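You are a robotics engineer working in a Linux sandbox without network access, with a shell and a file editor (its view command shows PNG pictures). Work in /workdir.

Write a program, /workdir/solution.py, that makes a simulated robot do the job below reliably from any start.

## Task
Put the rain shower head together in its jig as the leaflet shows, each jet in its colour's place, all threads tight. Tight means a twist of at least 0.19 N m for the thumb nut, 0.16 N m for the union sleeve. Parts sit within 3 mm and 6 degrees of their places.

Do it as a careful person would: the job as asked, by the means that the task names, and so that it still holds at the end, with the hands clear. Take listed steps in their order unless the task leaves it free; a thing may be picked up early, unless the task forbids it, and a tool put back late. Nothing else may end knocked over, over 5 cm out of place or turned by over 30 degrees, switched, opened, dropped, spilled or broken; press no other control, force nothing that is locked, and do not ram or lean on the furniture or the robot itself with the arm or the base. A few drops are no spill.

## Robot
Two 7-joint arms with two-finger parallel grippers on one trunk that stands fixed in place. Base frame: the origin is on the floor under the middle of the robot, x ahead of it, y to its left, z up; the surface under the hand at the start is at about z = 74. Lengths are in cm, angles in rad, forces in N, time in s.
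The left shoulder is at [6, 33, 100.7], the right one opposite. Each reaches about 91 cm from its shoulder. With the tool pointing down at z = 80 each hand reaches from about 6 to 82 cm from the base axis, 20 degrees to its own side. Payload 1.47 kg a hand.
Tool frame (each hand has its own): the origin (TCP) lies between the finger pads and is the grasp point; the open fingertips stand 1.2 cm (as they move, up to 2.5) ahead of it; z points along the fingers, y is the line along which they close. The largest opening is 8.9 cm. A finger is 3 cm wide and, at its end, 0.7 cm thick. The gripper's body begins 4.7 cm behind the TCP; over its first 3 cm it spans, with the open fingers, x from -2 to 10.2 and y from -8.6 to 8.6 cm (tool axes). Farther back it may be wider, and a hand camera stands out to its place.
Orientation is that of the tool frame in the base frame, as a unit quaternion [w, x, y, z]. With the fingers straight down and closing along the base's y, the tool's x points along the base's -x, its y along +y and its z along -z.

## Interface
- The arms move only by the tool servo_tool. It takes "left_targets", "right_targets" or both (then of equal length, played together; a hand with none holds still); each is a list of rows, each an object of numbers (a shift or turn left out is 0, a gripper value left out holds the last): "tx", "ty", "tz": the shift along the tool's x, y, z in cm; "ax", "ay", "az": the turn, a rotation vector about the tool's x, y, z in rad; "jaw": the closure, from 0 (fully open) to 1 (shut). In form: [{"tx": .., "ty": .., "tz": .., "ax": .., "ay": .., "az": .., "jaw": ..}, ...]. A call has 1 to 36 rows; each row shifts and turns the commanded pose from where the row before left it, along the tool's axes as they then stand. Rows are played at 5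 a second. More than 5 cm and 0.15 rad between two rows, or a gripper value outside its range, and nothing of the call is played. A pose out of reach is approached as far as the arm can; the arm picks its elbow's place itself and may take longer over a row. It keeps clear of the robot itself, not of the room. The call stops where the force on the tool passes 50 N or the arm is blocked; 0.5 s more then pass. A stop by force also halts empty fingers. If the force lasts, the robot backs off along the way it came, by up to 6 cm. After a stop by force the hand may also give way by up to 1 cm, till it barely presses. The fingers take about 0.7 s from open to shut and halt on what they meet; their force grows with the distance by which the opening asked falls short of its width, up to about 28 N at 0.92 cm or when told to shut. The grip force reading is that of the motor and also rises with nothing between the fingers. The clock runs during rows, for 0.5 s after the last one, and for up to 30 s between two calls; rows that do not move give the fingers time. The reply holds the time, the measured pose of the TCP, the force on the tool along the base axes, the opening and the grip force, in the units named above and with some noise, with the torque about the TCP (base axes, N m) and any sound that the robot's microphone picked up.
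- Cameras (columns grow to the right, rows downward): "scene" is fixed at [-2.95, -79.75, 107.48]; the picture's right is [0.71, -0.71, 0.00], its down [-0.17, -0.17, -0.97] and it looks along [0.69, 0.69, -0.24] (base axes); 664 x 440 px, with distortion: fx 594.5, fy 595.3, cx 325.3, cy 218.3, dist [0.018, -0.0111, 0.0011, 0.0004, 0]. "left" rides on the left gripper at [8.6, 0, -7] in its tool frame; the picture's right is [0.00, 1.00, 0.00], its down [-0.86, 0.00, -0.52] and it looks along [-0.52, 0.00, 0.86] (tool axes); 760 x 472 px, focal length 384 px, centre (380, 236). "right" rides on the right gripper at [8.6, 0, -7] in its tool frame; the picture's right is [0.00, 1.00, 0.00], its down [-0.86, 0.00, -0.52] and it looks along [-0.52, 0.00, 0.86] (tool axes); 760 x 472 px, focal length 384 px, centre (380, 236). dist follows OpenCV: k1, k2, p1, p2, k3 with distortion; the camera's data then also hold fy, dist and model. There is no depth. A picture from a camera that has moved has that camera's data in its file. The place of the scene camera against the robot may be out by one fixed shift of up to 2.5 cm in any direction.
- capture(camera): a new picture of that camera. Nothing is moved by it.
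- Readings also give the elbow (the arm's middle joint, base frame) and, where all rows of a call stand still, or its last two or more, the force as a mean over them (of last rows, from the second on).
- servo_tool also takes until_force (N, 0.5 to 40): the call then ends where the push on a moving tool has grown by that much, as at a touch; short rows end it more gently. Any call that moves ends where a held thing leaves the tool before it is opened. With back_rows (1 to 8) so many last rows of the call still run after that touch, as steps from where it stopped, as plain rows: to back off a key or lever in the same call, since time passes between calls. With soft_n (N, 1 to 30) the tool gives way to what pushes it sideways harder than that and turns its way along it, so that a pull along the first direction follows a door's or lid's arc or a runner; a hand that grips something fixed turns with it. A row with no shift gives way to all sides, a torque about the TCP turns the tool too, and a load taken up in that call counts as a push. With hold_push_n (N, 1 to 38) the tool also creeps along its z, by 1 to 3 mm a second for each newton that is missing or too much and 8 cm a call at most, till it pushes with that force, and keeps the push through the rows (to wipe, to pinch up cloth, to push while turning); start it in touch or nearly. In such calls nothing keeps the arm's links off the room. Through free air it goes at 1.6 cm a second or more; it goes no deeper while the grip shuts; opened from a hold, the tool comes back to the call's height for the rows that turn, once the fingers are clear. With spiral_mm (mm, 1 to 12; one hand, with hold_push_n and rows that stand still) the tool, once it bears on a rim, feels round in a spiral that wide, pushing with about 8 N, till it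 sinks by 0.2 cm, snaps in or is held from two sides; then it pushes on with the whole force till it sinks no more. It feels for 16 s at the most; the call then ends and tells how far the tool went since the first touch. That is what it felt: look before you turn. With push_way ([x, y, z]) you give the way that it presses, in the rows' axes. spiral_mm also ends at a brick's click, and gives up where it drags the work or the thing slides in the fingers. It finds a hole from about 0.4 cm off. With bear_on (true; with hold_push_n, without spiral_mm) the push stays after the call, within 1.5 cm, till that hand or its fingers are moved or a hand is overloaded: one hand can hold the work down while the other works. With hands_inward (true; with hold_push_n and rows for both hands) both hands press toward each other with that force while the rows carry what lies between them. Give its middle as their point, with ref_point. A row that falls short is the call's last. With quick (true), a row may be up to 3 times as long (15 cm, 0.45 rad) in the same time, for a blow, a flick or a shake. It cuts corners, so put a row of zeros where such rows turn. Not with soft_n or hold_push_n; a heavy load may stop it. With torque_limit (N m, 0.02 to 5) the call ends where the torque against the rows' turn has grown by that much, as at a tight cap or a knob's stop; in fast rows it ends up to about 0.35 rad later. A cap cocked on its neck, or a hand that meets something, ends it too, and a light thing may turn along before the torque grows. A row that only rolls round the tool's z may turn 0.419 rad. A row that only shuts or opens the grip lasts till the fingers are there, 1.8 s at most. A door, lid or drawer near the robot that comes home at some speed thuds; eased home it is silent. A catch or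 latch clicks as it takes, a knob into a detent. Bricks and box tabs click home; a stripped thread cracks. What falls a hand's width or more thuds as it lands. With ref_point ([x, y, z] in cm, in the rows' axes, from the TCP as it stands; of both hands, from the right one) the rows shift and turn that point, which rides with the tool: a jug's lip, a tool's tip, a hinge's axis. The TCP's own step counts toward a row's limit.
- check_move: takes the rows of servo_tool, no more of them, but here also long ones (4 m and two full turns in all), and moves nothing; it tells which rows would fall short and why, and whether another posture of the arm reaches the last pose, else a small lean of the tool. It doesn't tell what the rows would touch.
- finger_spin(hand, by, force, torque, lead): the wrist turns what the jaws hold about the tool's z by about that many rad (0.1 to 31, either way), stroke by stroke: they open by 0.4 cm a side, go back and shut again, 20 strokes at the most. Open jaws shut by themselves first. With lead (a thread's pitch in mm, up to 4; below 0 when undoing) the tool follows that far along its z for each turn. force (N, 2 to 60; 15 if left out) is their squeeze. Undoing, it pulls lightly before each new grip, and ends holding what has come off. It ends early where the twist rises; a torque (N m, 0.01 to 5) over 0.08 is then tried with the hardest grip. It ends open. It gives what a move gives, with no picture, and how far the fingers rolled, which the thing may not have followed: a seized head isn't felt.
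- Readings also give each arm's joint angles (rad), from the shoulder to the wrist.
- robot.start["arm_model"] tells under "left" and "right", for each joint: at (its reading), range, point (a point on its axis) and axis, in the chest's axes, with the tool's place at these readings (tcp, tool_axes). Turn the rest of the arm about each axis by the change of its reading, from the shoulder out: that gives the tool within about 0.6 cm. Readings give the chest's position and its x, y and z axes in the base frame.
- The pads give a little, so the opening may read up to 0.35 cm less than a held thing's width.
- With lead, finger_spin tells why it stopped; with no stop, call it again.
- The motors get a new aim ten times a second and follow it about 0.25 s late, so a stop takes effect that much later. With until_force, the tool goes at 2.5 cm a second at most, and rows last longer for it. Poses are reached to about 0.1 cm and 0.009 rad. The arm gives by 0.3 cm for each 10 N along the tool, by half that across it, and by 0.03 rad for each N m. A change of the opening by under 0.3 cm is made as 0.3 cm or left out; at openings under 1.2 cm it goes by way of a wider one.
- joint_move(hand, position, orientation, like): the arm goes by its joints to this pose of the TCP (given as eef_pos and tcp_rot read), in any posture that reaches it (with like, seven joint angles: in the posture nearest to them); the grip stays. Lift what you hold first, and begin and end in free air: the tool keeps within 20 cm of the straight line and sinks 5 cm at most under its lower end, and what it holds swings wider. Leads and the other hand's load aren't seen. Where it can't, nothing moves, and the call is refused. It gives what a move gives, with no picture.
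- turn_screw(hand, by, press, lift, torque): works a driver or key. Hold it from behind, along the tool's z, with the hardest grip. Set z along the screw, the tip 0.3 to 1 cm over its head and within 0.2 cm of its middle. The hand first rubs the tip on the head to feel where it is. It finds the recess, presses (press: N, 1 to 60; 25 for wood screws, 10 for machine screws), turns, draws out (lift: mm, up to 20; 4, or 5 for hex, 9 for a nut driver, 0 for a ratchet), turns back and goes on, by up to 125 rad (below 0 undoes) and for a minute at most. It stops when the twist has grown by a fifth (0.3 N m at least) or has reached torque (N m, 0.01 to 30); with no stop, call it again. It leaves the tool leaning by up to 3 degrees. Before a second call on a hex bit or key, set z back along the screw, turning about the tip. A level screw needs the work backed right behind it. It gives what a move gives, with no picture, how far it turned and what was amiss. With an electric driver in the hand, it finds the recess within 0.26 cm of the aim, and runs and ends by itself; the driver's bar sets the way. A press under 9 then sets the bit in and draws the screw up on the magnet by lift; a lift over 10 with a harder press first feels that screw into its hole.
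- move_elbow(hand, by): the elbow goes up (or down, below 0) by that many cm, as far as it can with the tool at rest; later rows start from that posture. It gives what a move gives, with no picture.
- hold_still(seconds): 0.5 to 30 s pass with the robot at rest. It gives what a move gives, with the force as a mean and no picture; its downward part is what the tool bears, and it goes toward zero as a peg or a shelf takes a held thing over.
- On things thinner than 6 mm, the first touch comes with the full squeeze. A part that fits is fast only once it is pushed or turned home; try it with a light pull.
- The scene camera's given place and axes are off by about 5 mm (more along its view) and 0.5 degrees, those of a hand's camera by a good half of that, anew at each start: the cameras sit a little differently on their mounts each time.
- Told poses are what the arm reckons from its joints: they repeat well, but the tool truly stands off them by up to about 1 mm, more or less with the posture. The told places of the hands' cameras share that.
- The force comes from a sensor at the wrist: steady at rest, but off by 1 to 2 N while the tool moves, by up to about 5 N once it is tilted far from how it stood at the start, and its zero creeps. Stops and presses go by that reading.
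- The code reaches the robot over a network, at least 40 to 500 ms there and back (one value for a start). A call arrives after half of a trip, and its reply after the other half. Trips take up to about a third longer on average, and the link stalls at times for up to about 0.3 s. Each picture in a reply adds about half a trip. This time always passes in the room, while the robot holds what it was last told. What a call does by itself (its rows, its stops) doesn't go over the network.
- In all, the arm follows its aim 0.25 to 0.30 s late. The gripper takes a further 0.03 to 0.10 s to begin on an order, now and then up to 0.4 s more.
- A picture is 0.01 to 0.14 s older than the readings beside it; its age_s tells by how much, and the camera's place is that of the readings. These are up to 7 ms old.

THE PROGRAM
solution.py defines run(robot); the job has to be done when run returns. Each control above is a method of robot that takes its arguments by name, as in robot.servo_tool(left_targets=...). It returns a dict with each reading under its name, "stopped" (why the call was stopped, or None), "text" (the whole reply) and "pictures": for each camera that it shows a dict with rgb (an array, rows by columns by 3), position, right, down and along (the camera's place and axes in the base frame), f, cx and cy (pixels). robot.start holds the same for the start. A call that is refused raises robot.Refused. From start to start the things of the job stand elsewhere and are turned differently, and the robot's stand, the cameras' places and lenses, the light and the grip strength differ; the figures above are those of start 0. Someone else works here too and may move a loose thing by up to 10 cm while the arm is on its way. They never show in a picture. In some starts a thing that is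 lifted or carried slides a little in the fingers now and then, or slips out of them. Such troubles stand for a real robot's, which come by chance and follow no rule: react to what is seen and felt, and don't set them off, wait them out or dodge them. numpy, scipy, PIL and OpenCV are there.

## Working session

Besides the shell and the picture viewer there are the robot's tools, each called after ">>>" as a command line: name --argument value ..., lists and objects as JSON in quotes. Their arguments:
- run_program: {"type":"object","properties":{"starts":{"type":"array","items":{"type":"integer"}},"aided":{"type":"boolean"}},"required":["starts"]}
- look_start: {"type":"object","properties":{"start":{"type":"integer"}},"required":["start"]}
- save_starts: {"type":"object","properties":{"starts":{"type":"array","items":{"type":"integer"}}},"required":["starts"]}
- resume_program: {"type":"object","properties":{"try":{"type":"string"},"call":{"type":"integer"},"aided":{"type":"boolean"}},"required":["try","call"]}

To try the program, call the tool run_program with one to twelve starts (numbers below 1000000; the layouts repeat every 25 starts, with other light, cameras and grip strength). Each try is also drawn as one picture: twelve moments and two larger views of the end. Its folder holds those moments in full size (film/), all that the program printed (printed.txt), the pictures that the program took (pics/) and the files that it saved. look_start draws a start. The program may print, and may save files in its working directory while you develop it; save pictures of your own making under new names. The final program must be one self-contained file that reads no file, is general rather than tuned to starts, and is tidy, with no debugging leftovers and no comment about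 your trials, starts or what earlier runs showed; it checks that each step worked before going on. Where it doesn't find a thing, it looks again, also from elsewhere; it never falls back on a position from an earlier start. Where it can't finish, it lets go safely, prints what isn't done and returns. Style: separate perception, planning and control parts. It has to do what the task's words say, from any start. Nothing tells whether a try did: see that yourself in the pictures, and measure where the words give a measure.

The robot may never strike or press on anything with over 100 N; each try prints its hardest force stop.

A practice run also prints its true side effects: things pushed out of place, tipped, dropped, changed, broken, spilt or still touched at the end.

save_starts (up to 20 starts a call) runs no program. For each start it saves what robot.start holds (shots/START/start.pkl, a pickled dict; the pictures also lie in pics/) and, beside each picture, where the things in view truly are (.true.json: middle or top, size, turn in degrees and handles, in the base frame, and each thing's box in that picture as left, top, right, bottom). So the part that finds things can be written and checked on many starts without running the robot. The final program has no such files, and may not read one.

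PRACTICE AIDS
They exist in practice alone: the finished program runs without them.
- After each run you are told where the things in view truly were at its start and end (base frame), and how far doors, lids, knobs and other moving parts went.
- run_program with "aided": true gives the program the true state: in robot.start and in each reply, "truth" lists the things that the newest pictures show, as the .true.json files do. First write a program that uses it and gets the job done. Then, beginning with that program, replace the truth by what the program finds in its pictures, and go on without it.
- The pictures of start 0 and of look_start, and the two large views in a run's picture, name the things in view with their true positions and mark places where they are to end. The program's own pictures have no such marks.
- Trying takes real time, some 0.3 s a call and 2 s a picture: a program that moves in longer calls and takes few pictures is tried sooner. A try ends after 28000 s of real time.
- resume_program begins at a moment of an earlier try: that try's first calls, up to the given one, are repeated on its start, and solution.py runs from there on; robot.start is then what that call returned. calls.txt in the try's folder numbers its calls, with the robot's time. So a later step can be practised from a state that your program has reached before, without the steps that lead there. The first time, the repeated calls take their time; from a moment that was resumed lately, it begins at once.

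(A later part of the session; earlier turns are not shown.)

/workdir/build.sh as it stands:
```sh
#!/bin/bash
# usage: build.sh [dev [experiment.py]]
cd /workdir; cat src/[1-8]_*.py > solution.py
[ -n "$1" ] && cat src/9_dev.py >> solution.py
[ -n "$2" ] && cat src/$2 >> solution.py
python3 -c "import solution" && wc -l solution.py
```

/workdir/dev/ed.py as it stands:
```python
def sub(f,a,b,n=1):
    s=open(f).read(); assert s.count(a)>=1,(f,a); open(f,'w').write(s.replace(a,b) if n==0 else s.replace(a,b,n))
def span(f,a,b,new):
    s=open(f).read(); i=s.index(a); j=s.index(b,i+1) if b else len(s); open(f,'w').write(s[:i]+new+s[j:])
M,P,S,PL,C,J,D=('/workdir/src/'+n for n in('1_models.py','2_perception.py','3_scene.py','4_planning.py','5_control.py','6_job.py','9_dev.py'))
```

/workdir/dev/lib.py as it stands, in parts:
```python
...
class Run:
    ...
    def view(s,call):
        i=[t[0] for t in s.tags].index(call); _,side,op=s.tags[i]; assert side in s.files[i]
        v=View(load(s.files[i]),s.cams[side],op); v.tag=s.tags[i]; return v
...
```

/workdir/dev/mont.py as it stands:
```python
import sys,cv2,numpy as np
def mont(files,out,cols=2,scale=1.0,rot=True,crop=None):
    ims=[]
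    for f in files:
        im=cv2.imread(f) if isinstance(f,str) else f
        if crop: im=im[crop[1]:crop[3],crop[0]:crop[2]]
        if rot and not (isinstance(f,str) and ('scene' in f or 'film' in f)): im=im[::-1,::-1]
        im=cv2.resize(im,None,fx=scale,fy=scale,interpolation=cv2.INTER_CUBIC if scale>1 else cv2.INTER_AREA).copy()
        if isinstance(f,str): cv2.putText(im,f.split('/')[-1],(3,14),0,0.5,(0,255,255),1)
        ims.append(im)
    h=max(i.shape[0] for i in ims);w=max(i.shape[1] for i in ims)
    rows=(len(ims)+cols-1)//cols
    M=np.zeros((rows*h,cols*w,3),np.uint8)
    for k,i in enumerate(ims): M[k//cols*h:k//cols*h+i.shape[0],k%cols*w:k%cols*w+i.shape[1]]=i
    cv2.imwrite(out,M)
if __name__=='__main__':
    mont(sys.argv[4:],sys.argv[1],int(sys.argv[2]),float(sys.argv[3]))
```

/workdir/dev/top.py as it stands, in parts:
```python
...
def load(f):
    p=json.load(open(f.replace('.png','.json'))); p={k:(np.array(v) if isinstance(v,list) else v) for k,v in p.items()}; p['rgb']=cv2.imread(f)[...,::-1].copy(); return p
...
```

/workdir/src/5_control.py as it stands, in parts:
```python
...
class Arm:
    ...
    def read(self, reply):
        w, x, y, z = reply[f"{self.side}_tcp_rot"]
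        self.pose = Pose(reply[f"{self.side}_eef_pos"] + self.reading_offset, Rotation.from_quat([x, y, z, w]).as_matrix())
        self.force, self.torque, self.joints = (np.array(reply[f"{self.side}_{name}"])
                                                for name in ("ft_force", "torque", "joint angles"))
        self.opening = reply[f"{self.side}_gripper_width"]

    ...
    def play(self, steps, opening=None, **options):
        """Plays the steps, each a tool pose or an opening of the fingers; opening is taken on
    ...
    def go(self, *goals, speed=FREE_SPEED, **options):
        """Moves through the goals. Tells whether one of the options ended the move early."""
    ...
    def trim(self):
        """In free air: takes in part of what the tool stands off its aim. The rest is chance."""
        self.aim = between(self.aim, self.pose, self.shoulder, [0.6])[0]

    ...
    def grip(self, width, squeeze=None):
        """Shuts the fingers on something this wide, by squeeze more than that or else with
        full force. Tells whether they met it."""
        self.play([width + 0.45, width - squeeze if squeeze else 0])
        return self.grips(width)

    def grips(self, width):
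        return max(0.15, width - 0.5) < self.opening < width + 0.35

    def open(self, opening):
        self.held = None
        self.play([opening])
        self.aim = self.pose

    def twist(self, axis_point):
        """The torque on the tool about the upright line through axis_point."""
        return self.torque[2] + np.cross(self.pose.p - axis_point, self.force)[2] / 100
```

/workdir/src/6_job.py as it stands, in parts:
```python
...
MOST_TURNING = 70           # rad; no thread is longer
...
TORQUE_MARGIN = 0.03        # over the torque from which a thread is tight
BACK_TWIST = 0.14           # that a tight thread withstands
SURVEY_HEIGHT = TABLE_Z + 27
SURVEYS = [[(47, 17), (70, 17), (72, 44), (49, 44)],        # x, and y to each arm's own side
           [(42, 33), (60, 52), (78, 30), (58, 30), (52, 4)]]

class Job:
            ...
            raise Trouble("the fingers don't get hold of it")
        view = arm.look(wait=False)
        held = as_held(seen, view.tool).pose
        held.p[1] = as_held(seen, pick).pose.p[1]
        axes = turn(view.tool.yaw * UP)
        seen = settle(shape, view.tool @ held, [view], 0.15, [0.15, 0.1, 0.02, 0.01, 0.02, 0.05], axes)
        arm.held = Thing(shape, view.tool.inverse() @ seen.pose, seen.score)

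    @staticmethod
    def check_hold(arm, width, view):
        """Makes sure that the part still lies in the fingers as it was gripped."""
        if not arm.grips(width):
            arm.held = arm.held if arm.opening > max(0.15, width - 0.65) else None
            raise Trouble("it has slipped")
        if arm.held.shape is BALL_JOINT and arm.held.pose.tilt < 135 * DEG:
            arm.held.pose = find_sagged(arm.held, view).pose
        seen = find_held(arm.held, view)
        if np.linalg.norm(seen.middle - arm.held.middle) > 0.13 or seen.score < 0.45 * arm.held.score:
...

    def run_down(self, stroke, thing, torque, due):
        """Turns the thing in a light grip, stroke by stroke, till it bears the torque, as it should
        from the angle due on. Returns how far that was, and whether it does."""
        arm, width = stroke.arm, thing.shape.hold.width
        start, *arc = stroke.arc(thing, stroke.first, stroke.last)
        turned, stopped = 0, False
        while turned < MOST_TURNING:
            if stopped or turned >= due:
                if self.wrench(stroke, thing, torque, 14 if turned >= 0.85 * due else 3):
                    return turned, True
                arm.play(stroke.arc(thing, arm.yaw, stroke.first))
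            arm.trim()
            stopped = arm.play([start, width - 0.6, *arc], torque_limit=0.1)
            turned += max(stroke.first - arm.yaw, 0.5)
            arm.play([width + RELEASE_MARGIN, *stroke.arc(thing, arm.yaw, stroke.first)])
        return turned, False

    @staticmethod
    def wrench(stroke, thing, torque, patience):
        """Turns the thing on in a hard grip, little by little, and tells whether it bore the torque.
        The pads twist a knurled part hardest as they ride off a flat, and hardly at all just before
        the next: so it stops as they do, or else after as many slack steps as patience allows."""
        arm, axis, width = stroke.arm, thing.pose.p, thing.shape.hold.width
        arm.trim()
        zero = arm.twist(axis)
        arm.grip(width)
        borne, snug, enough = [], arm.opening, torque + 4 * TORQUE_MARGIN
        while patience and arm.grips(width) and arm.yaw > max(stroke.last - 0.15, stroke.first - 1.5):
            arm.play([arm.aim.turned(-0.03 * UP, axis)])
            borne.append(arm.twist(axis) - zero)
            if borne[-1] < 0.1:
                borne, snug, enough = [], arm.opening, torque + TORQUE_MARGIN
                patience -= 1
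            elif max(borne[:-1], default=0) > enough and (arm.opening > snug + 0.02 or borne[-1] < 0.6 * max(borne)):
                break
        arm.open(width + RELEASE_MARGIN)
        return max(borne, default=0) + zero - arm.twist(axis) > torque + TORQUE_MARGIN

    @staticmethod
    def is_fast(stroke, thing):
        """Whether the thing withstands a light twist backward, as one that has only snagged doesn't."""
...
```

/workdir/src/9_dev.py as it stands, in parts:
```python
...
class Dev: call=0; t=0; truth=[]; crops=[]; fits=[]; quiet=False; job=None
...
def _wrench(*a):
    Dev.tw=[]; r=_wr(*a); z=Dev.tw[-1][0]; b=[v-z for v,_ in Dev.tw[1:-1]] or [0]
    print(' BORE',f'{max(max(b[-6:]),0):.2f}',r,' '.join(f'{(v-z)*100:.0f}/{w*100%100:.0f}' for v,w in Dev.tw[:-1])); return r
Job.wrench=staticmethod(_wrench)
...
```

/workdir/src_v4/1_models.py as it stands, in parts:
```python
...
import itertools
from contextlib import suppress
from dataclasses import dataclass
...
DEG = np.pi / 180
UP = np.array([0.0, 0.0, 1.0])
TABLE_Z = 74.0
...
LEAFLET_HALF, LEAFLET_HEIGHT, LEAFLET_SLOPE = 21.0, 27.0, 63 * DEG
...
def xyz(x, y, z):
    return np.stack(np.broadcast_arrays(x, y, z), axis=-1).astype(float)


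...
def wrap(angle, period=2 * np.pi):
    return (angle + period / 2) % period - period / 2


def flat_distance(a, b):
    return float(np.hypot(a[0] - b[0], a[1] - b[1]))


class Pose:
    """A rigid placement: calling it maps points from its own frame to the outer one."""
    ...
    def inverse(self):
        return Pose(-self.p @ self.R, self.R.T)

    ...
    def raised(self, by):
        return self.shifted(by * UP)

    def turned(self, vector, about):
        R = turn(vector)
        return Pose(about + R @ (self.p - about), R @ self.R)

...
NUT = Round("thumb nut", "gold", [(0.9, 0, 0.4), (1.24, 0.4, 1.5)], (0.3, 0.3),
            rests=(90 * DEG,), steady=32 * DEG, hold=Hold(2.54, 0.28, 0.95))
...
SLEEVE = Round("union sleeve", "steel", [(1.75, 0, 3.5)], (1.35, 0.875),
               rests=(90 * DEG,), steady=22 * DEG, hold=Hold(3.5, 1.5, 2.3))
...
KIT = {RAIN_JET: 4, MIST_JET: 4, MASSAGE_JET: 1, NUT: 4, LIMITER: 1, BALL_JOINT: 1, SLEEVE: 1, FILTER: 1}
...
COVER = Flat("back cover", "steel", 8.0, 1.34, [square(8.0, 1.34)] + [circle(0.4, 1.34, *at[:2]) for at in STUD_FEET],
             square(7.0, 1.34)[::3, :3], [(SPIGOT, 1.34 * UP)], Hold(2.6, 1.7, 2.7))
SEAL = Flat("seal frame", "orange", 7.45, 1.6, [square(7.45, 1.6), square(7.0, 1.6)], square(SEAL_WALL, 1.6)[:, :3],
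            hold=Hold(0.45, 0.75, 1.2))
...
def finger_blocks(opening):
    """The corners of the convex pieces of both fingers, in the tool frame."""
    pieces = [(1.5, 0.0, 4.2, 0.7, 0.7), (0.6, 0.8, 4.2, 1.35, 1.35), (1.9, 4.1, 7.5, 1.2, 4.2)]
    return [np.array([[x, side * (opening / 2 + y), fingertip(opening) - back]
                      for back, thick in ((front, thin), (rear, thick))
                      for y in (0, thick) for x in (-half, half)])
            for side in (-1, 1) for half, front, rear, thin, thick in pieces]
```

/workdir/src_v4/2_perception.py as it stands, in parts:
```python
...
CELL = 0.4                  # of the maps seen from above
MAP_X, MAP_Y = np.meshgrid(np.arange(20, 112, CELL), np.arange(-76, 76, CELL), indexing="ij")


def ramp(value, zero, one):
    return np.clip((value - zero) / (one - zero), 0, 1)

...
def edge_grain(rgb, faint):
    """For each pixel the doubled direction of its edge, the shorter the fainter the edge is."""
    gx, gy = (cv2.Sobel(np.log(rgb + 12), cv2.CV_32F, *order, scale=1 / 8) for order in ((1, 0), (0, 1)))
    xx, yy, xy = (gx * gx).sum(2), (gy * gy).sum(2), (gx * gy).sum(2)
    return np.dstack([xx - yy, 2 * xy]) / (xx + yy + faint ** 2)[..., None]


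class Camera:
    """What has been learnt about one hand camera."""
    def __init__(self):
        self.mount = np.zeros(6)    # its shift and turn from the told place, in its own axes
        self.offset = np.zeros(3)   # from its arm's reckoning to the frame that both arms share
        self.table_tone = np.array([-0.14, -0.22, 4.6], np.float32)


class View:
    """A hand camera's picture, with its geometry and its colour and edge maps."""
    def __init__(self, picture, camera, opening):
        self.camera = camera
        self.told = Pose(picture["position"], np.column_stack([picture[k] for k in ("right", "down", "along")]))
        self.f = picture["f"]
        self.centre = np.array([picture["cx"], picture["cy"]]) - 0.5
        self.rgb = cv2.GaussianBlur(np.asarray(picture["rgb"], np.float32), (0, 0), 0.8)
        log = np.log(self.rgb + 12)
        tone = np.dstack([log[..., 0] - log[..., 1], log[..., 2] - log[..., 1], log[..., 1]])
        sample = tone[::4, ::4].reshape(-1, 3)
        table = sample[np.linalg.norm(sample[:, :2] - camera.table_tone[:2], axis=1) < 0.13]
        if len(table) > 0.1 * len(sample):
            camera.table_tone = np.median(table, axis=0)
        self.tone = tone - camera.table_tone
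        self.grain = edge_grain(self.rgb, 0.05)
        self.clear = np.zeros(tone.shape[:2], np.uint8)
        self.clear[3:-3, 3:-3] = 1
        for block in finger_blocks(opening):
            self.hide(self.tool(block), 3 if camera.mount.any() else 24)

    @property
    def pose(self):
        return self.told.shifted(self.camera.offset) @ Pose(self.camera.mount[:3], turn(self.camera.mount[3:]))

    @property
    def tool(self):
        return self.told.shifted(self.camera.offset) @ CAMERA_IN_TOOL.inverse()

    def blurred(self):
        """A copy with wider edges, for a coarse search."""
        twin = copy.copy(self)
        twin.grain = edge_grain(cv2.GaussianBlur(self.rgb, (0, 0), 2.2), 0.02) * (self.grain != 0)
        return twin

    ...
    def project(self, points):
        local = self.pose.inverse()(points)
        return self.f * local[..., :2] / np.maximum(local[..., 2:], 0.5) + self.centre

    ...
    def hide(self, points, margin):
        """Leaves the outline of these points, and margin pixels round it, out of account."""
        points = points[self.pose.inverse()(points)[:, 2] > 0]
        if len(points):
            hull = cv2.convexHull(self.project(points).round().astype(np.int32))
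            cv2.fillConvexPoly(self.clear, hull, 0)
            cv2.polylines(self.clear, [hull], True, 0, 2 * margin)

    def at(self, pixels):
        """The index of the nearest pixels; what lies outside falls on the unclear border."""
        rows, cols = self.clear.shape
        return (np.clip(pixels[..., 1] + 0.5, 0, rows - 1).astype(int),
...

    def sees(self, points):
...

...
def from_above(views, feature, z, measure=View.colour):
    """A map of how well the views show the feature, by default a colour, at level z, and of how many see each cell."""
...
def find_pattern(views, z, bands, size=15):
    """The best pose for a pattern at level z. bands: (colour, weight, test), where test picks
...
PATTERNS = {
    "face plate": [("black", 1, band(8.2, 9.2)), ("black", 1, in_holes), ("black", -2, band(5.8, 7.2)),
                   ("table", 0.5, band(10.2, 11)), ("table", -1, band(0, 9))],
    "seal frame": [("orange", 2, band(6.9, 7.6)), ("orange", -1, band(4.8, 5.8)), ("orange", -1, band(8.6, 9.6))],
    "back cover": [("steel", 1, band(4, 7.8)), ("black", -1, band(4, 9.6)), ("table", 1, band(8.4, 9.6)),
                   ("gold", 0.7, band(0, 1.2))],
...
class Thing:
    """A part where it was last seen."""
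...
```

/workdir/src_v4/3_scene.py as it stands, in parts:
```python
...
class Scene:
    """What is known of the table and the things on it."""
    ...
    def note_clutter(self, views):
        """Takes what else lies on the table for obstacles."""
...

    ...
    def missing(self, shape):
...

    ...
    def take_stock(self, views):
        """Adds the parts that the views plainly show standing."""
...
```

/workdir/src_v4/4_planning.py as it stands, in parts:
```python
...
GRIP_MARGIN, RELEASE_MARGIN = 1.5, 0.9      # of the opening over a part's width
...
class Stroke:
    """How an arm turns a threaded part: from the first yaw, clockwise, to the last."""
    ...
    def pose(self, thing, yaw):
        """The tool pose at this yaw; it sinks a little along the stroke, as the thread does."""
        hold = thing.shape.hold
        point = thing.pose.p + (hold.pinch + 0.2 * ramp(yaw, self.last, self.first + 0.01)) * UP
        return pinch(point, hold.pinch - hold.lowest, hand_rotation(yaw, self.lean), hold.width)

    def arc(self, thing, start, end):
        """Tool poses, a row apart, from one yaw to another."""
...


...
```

```bash
cd /workdir; cat > src/x6.py <<'E'
def _jr(s):
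    arm=s.arms[1]
    class N:
        def __init__(n,p,lean,first,last):
            n.p=p; n.th=Thing(NUT,Pose(p)); n.st=Stroke(0,arm,lean*DEG,first*DEG,last*DEG); n.rel=0; n.y=None
        def come(n):
            P=n.st.pose(n.th,n.st.first); arm.open(3.45)
            arm.go(arm.pose.raised(85-arm.pose.p[2]),P.raised(5),speed=2); arm.go(P,speed=0.5,until_force=5); arm.trim(); n.truth()
        def truth(n):
            arm.robot.capture(camera='left')
            T=[t for t in Dev.truth if t['name']=='thumb nut' and flat_distance(t['centre'],n.p)<1]
            if T:
                if n.y is not None: n.rel+=(T[0]['yaw']-n.y+180)%360-180
                n.y=T[0]['yaw']; c=[t['centre'] for t in Dev.truth if t['name']=='back cover']
                n.cov=(np.round((np.array(c[0])-T[0]['centre'])*10).astype(int)+[63,63,2]).tolist() if c else None
                return int(n.rel)
        def stroke(n,deg,grip=0,rate=0.41,dz=0,**o):
            a=n.st.first; b=a-abs(deg)*DEG; a,b=(b,a) if deg>0 else (a,b)
            arm.play([3.45,*n.st.arc(n.th,arm.yaw,a)]); arm.trim()
            if n.st.lean: rate=min(rate,0.14)
            P=n.st.pose(n.th,a); k=int(abs(deg)*DEG/rate)+1
            r=arm.play([P,grip,P.raised(dz),*[P.raised(dz).turned((b-a)*i/k*UP,n.th.pose.p) for i in range(1,k+1)]],**o); n.fz=arm.force[2]
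            arm.open(3.45); return r
        def undo(n,deg):
            w=min(140,(n.st.first-n.st.last)/DEG); out=[]
            if n.y is not None:
                for k in range(14):
                    if n.rel>deg-15: break
                    n.stroke(min(w,deg-n.rel),rate=0.1 if n.rel<8 else 0.41); out.append(n.truth())
            else:
                for k in range(12):
                    n.stroke(100,rate=0.1); out.append(n.stroke(50,rate=0.1,torque_limit=0.12))
                    if not out[-1]: break
                n.stroke(140)
            print('UNDO',out)
    A=N([68.0,13.4,76.9],0,110,-100)
    for n in (N([55.4,13.4,76.9],0,100,-100),N([55.4,0.8,76.9],0,95,-100),N([68.0,0.8,76.9],12,35,-45),A):
        n.come(); n.undo(250)
    for rep in range(2):
        for name,o in (('light',dict(grip=1.94)),('hardfast',{}),('hardslow',dict(rate=0.08)),('press',dict(dz=-0.35)),('pull',dict(dz=0.15))):
            out=[]
            for k in range(5):
                A.stroke(-140,**o); out.append((A.truth(),A.cov,A.fz))
                if A.rel<4: break
            print('TRY',name,*out); A.undo(250)
    arm.go(arm.pose.raised(8))
Job.run=_jr; Job.let_go=lambda s:None
E
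./build.sh dev x6.py
```

```text
2192 solution.py
```

```bash
cd /workdir; cat > /tmp/l1.py <<'E'
exec(open('/workdir/dev/lib.py').read())
R=Run('026_start211'); V=[R.view(t[0]) for t in R.D['stocks'][0][1] if t[0]]
print([v.tag for v in V],[c.table_tone for c in R.cams.values()])
print(find_pattern(V, TABLE_Z, PATTERNS["leaflet"], LEAFLET_HALF + 4)[0])
ims=[cv2.resize(v.rgb[::-1,::-1,::-1].astype(np.uint8),(380,236)) for v in V]
w=from_above(V,'white',TABLE_Z)[0]; t=from_above(V,'table',TABLE_Z)[0]
m=cv2.resize((np.dstack([w,t,w])*255).astype(np.uint8)[::-1,::-1],(380,236))
cv2.imwrite('/tmp/a.png',np.vstack([np.hstack((ims+[m])[i:i+3]) for i in (0,3,6)]))
E
python3 /tmp/l1.py
```

```text
[(5, 'right', 0.0), (7, 'right', 0.0), (9, 'right', 0.0), (11, 'right', 0.0), (14, 'left', 0.0), (16, 'left', 0.0), (18, 'left', 0.0), (20, 'left', 0.0)] [array([-0.14, -0.22,  4.6 ], dtype=float32), array([-0.13, -0.21,  4.46], dtype=float32)]
2.052122
```

View /tmp/a.png

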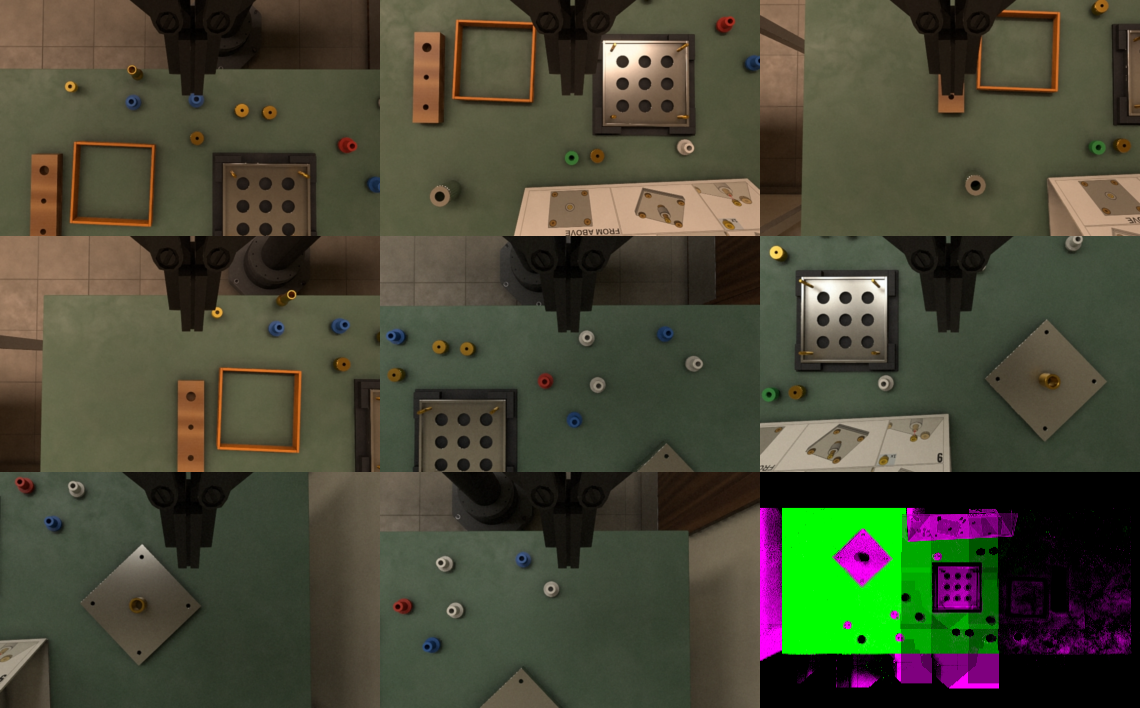

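>>> save_starts --starts '[211,301,302,303,304,305,306,307,308,309,310,311,312,313,314,315,316,317,318,319]'

```text
shots/211: start.pkl, pics/000_scene.true.json, pics/000_right.true.json, pics/000_left.true.json
shots/301: start.pkl, pics/000_scene.true.json, pics/000_right.true.json, pics/000_left.true.json
shots/302: start.pkl, pics/000_scene.true.json, pics/000_right.true.json, pics/000_left.true.json
shots/303: start.pkl, pics/000_scene.true.json, pics/000_right.true.json, pics/000_left.true.json
shots/304: start.pkl, pics/000_scene.true.json, pics/000_right.true.json, pics/000_left.true.json
shots/305: start.pkl, pics/000_scene.true.json, pics/000_right.true.json, pics/000_left.true.json
shots/306: start.pkl, pics/000_scene.true.json, pics/000_right.true.json, pics/000_left.true.json
shots/307: start.pkl, pics/000_scene.true.json, pics/000_right.true.json, pics/000_left.true.json
shots/308: start.pkl, pics/000_scene.true.json, pics/000_right.true.json, pics/000_left.true.json
shots/309: start.pkl, pics/000_scene.true.json, pics/000_right.true.json, pics/000_left.true.json
shots/310: start.pkl, pics/000_scene.true.json, pics/000_right.true.json, pics/000_left.true.json
shots/311: start.pkl, pics/000_scene.true.json, pics/000_right.true.json, pics/000_left.true.json
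shots/312: start.pkl, pics/000_scene.true.json, pics/000_right.true.json, pics/000_left.true.json
shots/313: start.pkl, pics/000_scene.true.json, pics/000_right.true.json, pics/000_left.true.json
shots/314: start.pkl, pics/000_scene.true.json, pics/000_right.true.json, pics/000_left.true.json
shots/315: start.pkl, pics/000_scene.true.json, pics/000_right.true.json, pics/000_left.true.json
shots/316: start.pkl, pics/000_scene.true.json, pics/000_right.true.json, pics/000_left.true.json
shots/317: start.pkl, pics/000_scene.true.json, pics/000_right.true.json, pics/000_left.true.json
shots/318: start.pkl, pics/000_scene.true.json, pics/000_right.true.json, pics/000_left.true.json
shots/319: start.pkl, pics/000_scene.true.json, pics/000_right.true.json, pics/000_left.true.json
```

```bash
ls /workdir/shots | wc -l; ls /workdir/shots/211 /workdir/shots/211/pics; nproc
```

```text
62
/workdir/shots/211:
pics
start.pkl

/workdir/shots/211/pics:
000_left.json
000_left.png
000_left.true.json
000_right.json
000_right.png
000_right.true.json
000_scene.json
000_scene.png
000_scene.true.json
2
```

>>> resume_program --try "024_start107" --call 894 --aided true

```text
start 107: the program ran to its end; ended at 2256 s after 393 calls; force stops 0; side effects: none; picture: runs/028_start107/film.png
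truly, at the start (base frame, cm): rain jet middle [45.2, 27.0, 75.0], turned -144.0 degrees; mist jet middle [51.6, 40.8, 75.0], turned 87.0 degrees; rain jet middle [49.5, -27.8, 75.0], turned -142.0 degrees; mist jet middle [43.6, 39.6, 75.0], turned -12.0 degrees; massage jet middle [50.1, 5.0, 75.0], turned 22.0 degrees; mist jet middle [38.2, 40.1, 75.0], turned 158.0 degrees; rain jet middle [45.5, 34.4, 75.0], turned 93.0 degrees; mist jet middle [43.8, 10.8, 75.0], turned -86.0 degrees; rain jet middle [56.2, 18.1, 75.0], turned 103.0 degrees; seal frame middle [62.6, -18.1, 74.8], turned 16.0 degrees; back cover middle [65.4, 39.3, 75.9], turned -171.0 degrees; flow limiter middle [47.6, -7.3, 74.8], turned 24.0 degrees; ball joint middle [55.9, -5.2, 76.3], turned -30.0 degrees; inlet filter middle [44.1, -23.2, 75.0], turned 139.0 degrees; thumb nut middle [43.9, 20.5, 74.8], turned 3.0 degrees; thumb nut middle [44.1, -38.9, 74.8], turned 26.0 degrees
truly, at the end (base frame, cm): back cover middle [61.6, 7.1, 77.5], turned 180.0 degrees; flow limiter middle [47.6, -7.3, 74.8], turned 24.0 degrees; ball joint middle [55.9, -5.2, 76.3], turned -30.0 degrees; inlet filter middle [44.1, -23.2, 75.0], turned 139.0 degrees; thumb nut middle [68.0, 13.4, 77.7], turned 115.0 degrees; thumb nut middle [68.0, 0.8, 77.7], turned 156.0 degrees; thumb nut middle [55.4, 13.4, 77.7], turned 70.0 degrees; thumb nut middle [55.4, 0.8, 77.6], turned -42.0 degrees; union sleeve middle [74.7, -34.1, 75.8], turned 79.0 degrees; shower face middle [61.7, 7.1, 76.1], turned -90.0 degrees; fittings block middle [60.8, -34.0, 74.8], turned -90.0 degrees; shower head leaflet middle [90.4, -2.5, 87.3], turned -87.0 degrees
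left 19 real 2138
```

```bash
cd /workdir; grep -v "^  #" runs/027_start107/log.txt | cut -c1-400
```

```text
grep: runs/027_start107/log.txt: No such file or directory
```

```bash
cd /workdir; grep -v "^  #" runs/028_start107/log.txt | cut -c1-400 | sed 's/np.float64//g'; grep -c HEARD runs/028_start107/log.txt
```

```text
UNDO [True, False]
UNDO [False]
UNDO [79, 159, 237]
UNDO [0, 0, 131, 250]
TRY light (136, [-1, 0, 1], (-0.1)) (22, [-1, 0, 0], (0.7)) (13, [-1, 0, 0], (0.1)) (12, [-1, 0, 0], (-0.1)) (11, [-1, 0, 0], (0.4))
UNDO [11, 132, 250]
TRY hardfast (127, [-1, 0, 0], (0.8)) (52, [-1, 0, 0], (0.1)) (44, [-1, 0, 0], (0.2)) (43, [-1, 0, 0], (0.0)) (18, [-1, 0, 0], (0.8))
UNDO [132, 250]
TRY hardslow (137, [-1, 0, 1], (0.1)) (101, [-1, 0, 0], (1.8)) (-14, [-1, 0, 0], (1.3))
UNDO [-7, -7, -7, -4, -4, -4, 134, 250]
TRY press (111, [-1, 0, 1], (5.6)) (-7, [-1, 0, 0], (3.8))
UNDO [-7, -7, 5, 7, 7, 7, 7, 7, 8, 8, 132, 250]
TRY pull (130, [-1, -1, 1], (-4.5)) (101, [-1, -1, 0], (0.4)) (100, [-1, -1, 0], (0.6)) (100, [-1, 0, 0], (0.5)) (100, [-1, 0, 0], (0.8))
UNDO [238]
TRY light (98, [-1, 0, 0], (1.9)) (-7, [-1, 0, 0], (0.7))
UNDO [-7, -7, 3, 16, 155, 251]
TRY hardfast (123, [-1, 0, 0], (0.4)) (69, [-1, 0, 0], (0.5)) (69, [-1, 0, 0], (0.4)) (7, [-1, 0, 0], (0.5)) (7, [-1, 0, 0], (0.5))
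UNDO [7, 144, 250]
TRY hardslow (120, [-1, 0, 1], (0.6)) (90, [-1, 0, 0], (0.6)) (69, [-1, 0, 0], (0.5)) (63, [-1, 0, 0], (0.5)) (63, [-1, 0, 0], (0.8))
UNDO [64, 203, 250]
TRY press (111, [-1, 0, 0], (5.2)) (-8, [-1, 0, 0], (3.3))
UNDO [132, 250]
TRY pull (129, [-2, 0, 0], (-1.9)) (97, [-1, 0, 0], (0.6)) (95, [-1, 0, 0], (0.7)) (94, [-1, 0, 0], (0.5)) (93, [-1, 0, 0], (0.4))
UNDO [222, 250]
real 2138.229295015335 cpu 5.734345985
0
```

```bash
cd /workdir; cat > /tmp/c1.py <<'E'
exec(open('/workdir/dev/lib.py').read())
rows=[]
for d in sorted(glob.glob('/workdir/shots/*')):
    S=pickle.load(open(d+'/start.pkl','rb'))
    for side in('right','left'):
        c=Camera(); v=View(S['pictures'][side],c,8.89); tone=v.tone+c.table_tone
        idx=v.at(v.project(xyz(MAP_X,MAP_Y,TABLE_Z)[(MAP_X>45)&(MAP_X<80)&(abs(MAP_Y)<55)]))
        t=tone[idx][v.clear[idx]>0]; m=np.median(t,0)
        for _ in range(3): near=np.linalg.norm(t[:,:2]-m[:2],axis=1)<0.13; m=np.median(t[near],0)
        rows.append((d[-3:],side,m,near.mean(),len(t),np.linalg.norm(np.median(t,0)[:2]-m[:2])))
M=np.array([r[2] for r in rows]); print(M.mean(0),M.std(0),M.min(0),M.max(0)); print(min(r[3] for r in rows),min(r[4] for r in rows),max(r[5] for r in rows))
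for r in sorted(rows,key=lambda r:-np.linalg.norm(r[2][:2]-[-.14,-.22]))[:8]: print(r[:4])
for r in sorted(rows,key=lambda r:r[2][2])[:3]+sorted(rows,key=lambda r:r[2][2])[-3:]: print(r[:4])
E
python3 /tmp/c1.py
```

```text
[-0.14 -0.22  4.54] [0.03 0.03 0.12] [-0.22 -0.3   4.25] [-0.02 -0.15  4.99]
0.5126814250109955 10318 0.04848345
('211', 'right', array([-0.02, -0.29,  4.43], dtype=float32), np.float64(0.7886271870794078))
('s/3', 'right', array([-0.06, -0.29,  4.59], dtype=float32), np.float64(0.7353899976146935))
('311', 'left', array([-0.22, -0.17,  4.4 ], dtype=float32), np.float64(0.8265597029768613))
('305', 'left', array([-0.1 , -0.3 ,  4.49], dtype=float32), np.float64(0.8077797085951076))
('314', 'right', array([-0.19, -0.15,  4.6 ], dtype=float32), np.float64(0.7442998840654386))
('141', 'left', array([-0.2 , -0.17,  4.69], dtype=float32), np.float64(0.8112031819688432))
('/28', 'right', array([-0.21, -0.17,  4.72], dtype=float32), np.float64(0.7228143595108873))
('s/5', 'left', array([-0.09, -0.28,  4.48], dtype=float32), np.float64(0.8089213091472468))
('/20', 'left', array([-0.14, -0.16,  4.25], dtype=float32), np.float64(0.6803222252822914))
('/16', 'left', array([-0.13, -0.22,  4.27], dtype=float32), np.float64(0.7882799907897766))
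('301', 'left', array([-0.07, -0.25,  4.32], dtype=float32), np.float64(0.7316267012313674))
('/19', 'left', array([-0.12, -0.27,  4.82], dtype=float32), np.float64(0.6798903525470189))
('/25', 'right', array([-0.15, -0.25,  4.94], dtype=float32), np.float64(0.6775694346538841))
('/28', 'left', array([-0.17, -0.22,  4.99], dtype=float32), np.float64(0.6780998113531127))
```

```bash
cd /workdir; python3 - <<'E'
exec(open('/workdir/dev/ed.py').read())
sub(P,'''        self.table_tone = np.array([-0.14, -0.22, 4.6], np.float32)
''','''        self.table_tone = None      # the table's redness, blueness and brightness in its last picture
''')
span(P,'''        log = np.log(self.rgb + 12)
''','''    @property
    def pose(self):''','''        self.grain = edge_grain(self.rgb, 0.05)
        self.clear = np.zeros(self.rgb.shape[:2], np.uint8)
        self.clear[3:-3, 3:-3] = 1
        for piece in finger_blocks(opening):
            self.hide(self.tool(piece), 3 if camera.mount.any() else 24)
        red, green, blue = np.moveaxis(np.log(self.rgb + 12), -1, 0)
        tone = np.dstack([red - green, blue - green, green])
        camera.table_tone = self._table_tone(tone, camera.table_tone)
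        self.tone = tone - camera.table_tone

    def _table_tone(self, tone, guess):
        """The tone of the table in this picture, or the guess if it shows too little of it."""
        if guess is None:
            guess = np.median(tone[self.at(self.project(WORK_AREA[self.sees(WORK_AREA)]))], axis=0)
        sample = tone[::4, ::4].reshape(-1, 3)
        table = sample[np.linalg.norm(sample[:, :2] - guess[:2], axis=1) < 0.13]
        return np.median(table, axis=0) if len(table) > 0.1 * len(sample) else guess

''')
sub(P,'''indexing="ij")


def ramp''','''indexing="ij")
WORK_AREA = xyz(*np.meshgrid(range(45, 80), range(-55, 56)), TABLE_Z)


def ramp''')
E
grep -n "def pose" -B4 -A3 src/2_perception.py | head -24; cat /tmp/b7.py; cat dev/ed.py
```

```text
78-        table = sample[np.linalg.norm(sample[:, :2] - guess[:2], axis=1) < 0.13]
79-        return np.median(table, axis=0) if len(table) > 0.1 * len(sample) else guess
80-
81-    @property
82:    def pose(self):
83-        return self.told.shifted(self.camera.offset) @ Pose(self.camera.mount[:3], turn(self.camera.mount[3:]))
84-
85-    @property
exec(open('/workdir/dev/lib.py').read())
for n in sorted(os.listdir('/workdir/runs'))[int(sys.argv[1])::2]:
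    if n[:3] not in sys.argv[2:]: continue
    r=Run(n)
    if not r.D['stocks']: continue
    sc,V=r.scene(0,True); T=[t for v in V for t in r.truth[v.tag[0]]]
    bad=[t.shape.name for t in sc.loose if t.shape not in(NUT,SLEEVE) and T and not any(x['name']==t.shape.name and flat_distance(x['centre'],t.middle)<1.5 for x in T)]
    w=sorted(sc.loose,key=lambda t:t.score)[:2]
    print(n,[(k.name,sc.missing(k)) for k in (*KIT,SEAL,COVER) if sc.missing(k)],bad,[(x.shape.name[:5],round(x.score,2)) for x in w],len(sc.clutter))
def sub(f,a,b,n=1):
    s=open(f).read(); assert s.count(a)>=1,(f,a); open(f,'w').write(s.replace(a,b) if n==0 else s.replace(a,b,n))
def span(f,a,b,new):
    s=open(f).read(); i=s.index(a); j=s.index(b,i+1) if b else len(s); open(f,'w').write(s[:i]+new+s[j:])
M,P,S,PL,C,J,D=('/workdir/src/'+n for n in('1_models.py','2_perception.py','3_scene.py','4_planning.py','5_control.py','6_job.py','9_dev.py'))
```

```bash
cd /workdir; cat > /tmp/b8.py <<'E'
exec(open('/workdir/dev/lib.py').read())
for n in sorted(os.listdir('/workdir/runs'))[int(sys.argv[1])::2]:
    if n[:3] not in sys.argv[2:]: continue
    r=Run(n); s=r.D['stocks'][0]
    V=[View(load(f'{r.d}/pics/000_{k}.png'),r.cams[k],8.89) for k in('right','left') if os.path.exists(f'{r.d}/pics/000_{k}.png')]
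    V+=[r.view(t[0]) for t in s[1] if t[0]]; T=[t for tag,x in r.D['views'][:10] for t in x]
    ls,lf=find_pattern(V, TABLE_Z, PATTERNS["leaflet"], LEAFLET_HALF + 4)
    sc=Scene(V,Pose(s[2],s[3]),lf); sc.take_stock(V); sc.note_clutter(V)
    bad=[t.shape.name for t in sc.loose if t.shape not in(NUT,SLEEVE) and T and not any(x['name']==t.shape.name and flat_distance(x['centre'],t.middle)<1.5 for x in T)]
    w=sorted(sc.loose,key=lambda t:t.score)[:2]; L=[t for tag,x in r.D['views'] for t in x if 'leaflet' in t['name']]
    print(n[-3:],len(V),f'{ls:.2f}',(lf.inverse()(L[0]['centre'])[:2].round(1),round(wrap(lf.yaw/DEG-L[0]['yaw'],90))) if L else '',[(k.name,sc.missing(k)) for k in (*KIT,SEAL,COVER) if sc.missing(k)],bad,[(x.shape.name[:5],round(x.score,2)) for x in w],len(sc.clutter))
E
python3 /tmp/b8.py 0 026 024 > /tmp/o0 & python3 /tmp/b8.py 1 026 024; wait; cat /tmp/o0
```

```text
103 10 3.08  [('ball joint', 1)] [] [('union', 0.77), ('flow ', 0.83)] 1
107 10 3.12  [] [] [('union', 0.71), ('ball ', 0.78)] 1
124 10 3.06  [] [] [('union', 0.74), ('ball ', 0.79)] 1
166 10 2.89  [] [] [('union', 0.55), ('rain ', 0.79)] 1
191 10 2.85  [('inlet filter', 1)] [] [('thumb', 0.62), ('flow ', 0.64)] 1
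105 10 2.80  [] [] [('flow ', 0.6), ('rain ', 0.6)] 1
141 10 2.73  [] [] [('union', 0.61), ('back ', 0.66)] 1
202 10 3.09  [] [] [('union', 0.67), ('massa', 0.73)] 1
206 10 3.04  [] [] [('ball ', 0.7), ('union', 0.72)] 1
209 10 3.08  [] [] [('union', 0.8), ('ball ', 0.8)] 1
211 10 3.12  [] [] [('union', 0.77), ('ball ', 0.81)] 1
101 10 3.07  [] [] [('union', 0.74), ('inlet', 0.77)] 1
105 10 2.80  [] [] [('rain ', 0.59), ('flow ', 0.63)] 1
116 10 2.88  [] [] [('inlet', 0.67), ('back ', 0.68)] 1
141 10 2.74  [] [] [('union', 0.61), ('back ', 0.65)] 1
172 10 3.03  [] [] [('inlet', 0.66), ('union', 0.74)] 1
107 10 3.12  [] [] [('union', 0.69), ('ball ', 0.81)] 1
200 10 3.05  [] [] [('union', 0.74), ('ball ', 0.75)] 1
204 10 3.01  [] [] [('ball ', 0.71), ('union', 0.78)] 1
208 10 3.08  [] [] [('union', 0.77), ('ball ', 0.78)] 1
210 10 3.09  [] [] [('union', 0.74), ('ball ', 0.8)] 1
212 10 3.00  [] [] [('ball ', 0.74), ('union', 0.84)] 1
```

```bash
cd /workdir; python3 - <<'E'
exec(open('/workdir/dev/ed.py').read())
sub(PL,'''(hold.pinch + 0.2 * ramp(yaw, self.last, self.first + 0.01))''','''(hold.pinch + 0.3 - 0.013 * (self.first - yaw))''')
span(J,'''    def run_down(self''','''    @staticmethod
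    def is_fast''','''    def run_down(self, stroke, thing, torque, due):
        """Turns the thing in a light grip, stroke by stroke, till it bears the torque, as it should
        from the angle due on. Returns how far that was, and whether it does."""
        arm, width = stroke.arm, thing.shape.hold.width
        arc = stroke.arc(thing, stroke.first, stroke.last)
        turned, stopped = 0, False
        while turned < MOST_TURNING:
            if stopped or turned >= due:
                further, tight = self.wrench(stroke, thing, torque, 14 if turned >= 0.85 * due else 3)
                turned += further
                if tight:
                    return turned, True
                arm.play(stroke.arc(thing, arm.yaw, stroke.first))
            arm.trim()
            stopped = arm.play([arc[0], width - 0.6, *(pose.raised(-BEAR_DOWN) for pose in arc)], torque_limit=0.1)
            turned += max(stroke.first - arm.yaw, 0.5)
            arm.play([width + RELEASE_MARGIN, *stroke.arc(thing, arm.yaw, stroke.first)])
        return turned, False

    @staticmethod
    def wrench(stroke, thing, torque, patience):
        """Turns the thing on in a hard grip, little by little. Returns how far it ran freely, and whether
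        it bore the torque. The pads twist a knurled part hardest as they ride off a flat, and hardly at all
        just before the next: so it stops as they do, or else after as many slack steps as patience allows."""
        arm, axis, width = stroke.arm, thing.pose.p, thing.shape.hold.width
        arm.trim()
        zero = arm.twist(axis)
        arm.grip(width)
        arm.play([arm.aim.raised(-BEAR_DOWN)])
        borne, snug, enough, idle = [], arm.opening, torque + 4 * TORQUE_MARGIN, Counter()
        while patience and arm.grips(width) and arm.yaw > max(stroke.last - 0.15, stroke.first - 1.5):
            arm.play([arm.aim.turned(-WRENCH_STEP * UP, axis)])
            borne.append(arm.twist(axis) - zero)
            idle[arm.opening] += abs(borne[-1]) < 0.06
            if borne[-1] < 0.1:
                borne, snug, enough = [], arm.opening, torque + TORQUE_MARGIN
                patience -= 1
            elif max(borne[:-1], default=0) > enough and (arm.opening > snug + 0.02 or borne[-1] < 0.6 * max(borne)):
                break
        arm.open(width + RELEASE_MARGIN)
        free_steps = sum(count for count in idle.values() if count > 4)
        return free_steps * WRENCH_STEP, max(borne, default=0) + zero - arm.twist(axis) > torque + TORQUE_MARGIN

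''')
sub(J,'''BACK_TWIST = 0.14           # that a tight thread withstands
''','''BACK_TWIST = 0.14           # that a tight thread withstands
BEAR_DOWN = 0.35            # the hand sinks so far on what it turns: a nut that is pressed down runs more smoothly
WRENCH_STEP = 0.03
''')
sub(M,'from contextlib','from collections import Counter\nfrom contextlib')
sub(D,"f'{max(max(b[-6:]),0):.2f}',r,","f'{max(max(b[-6:]),0):.2f}',r[1],f'{r[0]:.2f}',")
E
./build.sh dev; grep -n "torque_limit" runs/026_start141/log.txt | sed -n '5,9p' | cut -c1-220;  grep -n "torque_limit" -A1 runs/026_start204/log.txt | sed -n '19,32p' | cut -c1-220
```

```text
2159 solution.py
496:  #419 687.8 tighten r n11 {'torque_limit': 0.1} [77.29 -1.94 80.21] [-12  28] F [0.5 2.2 1.3] Tz 0.01 w 2.32 8.1 J [ 0.8  1.1 -0.5  1.   0.2  0.7  0.7]   
498:  #421 694.1 tighten r n11 {'torque_limit': 0.1} [77.33 -1.96 80.24] [-12  28] F [0.4 1.5 2.9] Tz 0.01 w 2.48 11.5 J [ 0.8  1.1 -0.5  1.   0.2  0.7  0.7]   
500:  #423 700.9 tighten r n11 {'torque_limit': 0.1} [77.34 -1.96 80.26] [-12  28] F [-2.1  0.2  3.1] Tz 0.0 w 2.32 7.8 J [ 0.7  1.1 -0.5  1.   0.2  0.7  0.7]   
502:  #425 707.1 tighten r n11 {'torque_limit': 0.1} [77.36 -1.98 80.25] [-12  28] F [1.7 1.  2.4] Tz 0.01 w 2.48 11.6 J [ 0.7  1.1 -0.5  1.   0.2  0.7  0.7]   
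504:  #427 713.1 tighten r n11 {'torque_limit': 0.1} [77.34 -1.97 80.26] [-11  28] F [0.1 0.3 2.7] Tz 0.03 w 2.32 7.8 J [ 0.8  1.1 -0.5  1.   0.2  0.7  0.7]   
--
460:  #396 684.9 tighten l n14 {'torque_limit': 0.1} [55.68 3.01 79.78] [-171    0] F [-1.   1.1  3.6] Tz 0.02 w 2.28 10.1 J [-0.   0.7  0.7  1.8 -0.5  0.9 -2.1]   
461-  #397 688.5 tighten l n14  [55.70 3.11 79.87] [109   0] F [ 0.2  0.  -0.2] Tz 0.0 w 3.44 0.0 J [ 0.8  0.6 -0.3  1.8  0.2  0.8  2.3]   
462:  #398 692.1 tighten l n14 {'torque_limit': 0.1} [55.76 3.03 79.81] [-171    0] F [2.  0.9 2.7] Tz 0.02 w 2.28 10.3 J [-0.   0.7  0.6  1.7 -0.5  0.9 -2.1]   
463-  #399 695.7 tighten l n14  [55.63 2.97 79.94] [109   0] F [ 0.3 -0.2 -0.1] Tz 0.0 w 3.44 0.0 J [ 0.8  0.6 -0.3  1.8  0.2  0.8  2.3]   
464:  #400 699.5 tighten l n14 {'torque_limit': 0.1} [55.66 3.01 79.79] [-172    0] F [-0.3  0.6  3.2] Tz -0.02 w 2.33 10.6 J [-0.   0.7  0.6  1.7 -0.5  0.9 -2.1]   
465-  #401 703.7 tighten l n14  [55.59 3.00 79.82] [109   0] F [ 0.3 -0.2 -0.2] Tz 0.01 w 3.44 0.0 J [ 0.8  0.6 -0.3  1.8  0.2  0.8  2.3]   
466:  #402 707.3 tighten l n14 {'torque_limit': 0.1} [55.57 2.99 79.79] [-172    0] F [-2.3 -1.3  2.3] Tz 0.03 w 2.28 10.4 J [-0.   0.7  0.6  1.8 -0.5  0.9 -2.1]   
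467-  #403 711.4 tighten l n14  [55.63 3.03 79.84] [109   0] F [ 0.1  0.  -0.2] Tz 0.0 w 3.44 0.0 J [ 0.8  0.6 -0.3  1.8  0.2  0.8  2.3]   
468:  #404 715.0 tighten l n14 {'torque_limit': 0.1} [55.68 3.02 79.84] [-172    0] F [-0.8  0.7  3.5] Tz 0.02 w 2.33 11.3 J [-0.   0.7  0.6  1.8 -0.5  0.9 -2.1]   
469-  #405 718.8 tighten l n14  [55.68 3.03 79.95] [109   0] F [ 0.   0.  -0.2] Tz -0.01 w 3.48 0.0 J [ 0.8  0.6 -0.3  1.8  0.2  0.8  2.3]   
470:  #406 722.5 tighten l n14 {'torque_limit': 0.1} [55.63 3.03 79.76] [-171    0] F [-0.6  0.8  2.1] Tz 0.02 w 2.33 10.9 J [-0.   0.7  0.6  1.8 -0.5  0.9 -2.1]   
471-  #407 726.1 tighten l n14  [55.59 2.96 79.87] [109   0] F [ 0.1 -0.3 -0.5] Tz 0.0 w 3.48 0.1 J [ 0.8  0.6 -0.3  1.8  0.2  0.8  2.3]   
472:  #408 730.4 tighten l n14 {'torque_limit': 0.1} [55.74 3.04 79.79] [-172    0] F [ 2.4 -1.1  1.1] Tz 0.04 w 2.33 9.9 J [-0.   0.7  0.6  1.8 -0.5  0.9 -2.1]   
```

```bash
cd /workdir && ls && wc -l src/*.py && ./build.sh dev && python3 -c "import ast;ast.parse(open('solution.py').read())" && echo ok
```

```text
build.sh
dev
pics
runs
shots
solution.py
src
src_v1
src_v2
src_v3
src_v4
start0
   272 src/1_models.py
   461 src/2_perception.py
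   174 src/3_scene.py
   455 src/4_planning.py
   174 src/5_control.py
   507 src/6_job.py
   116 src/9_dev.py
    10 src/x1.py
    15 src/x2.py
    14 src/x3.py
    37 src/x4.py
    27 src/x5.py
    47 src/x6.py
  2309 total
2159 solution.py
ok
```

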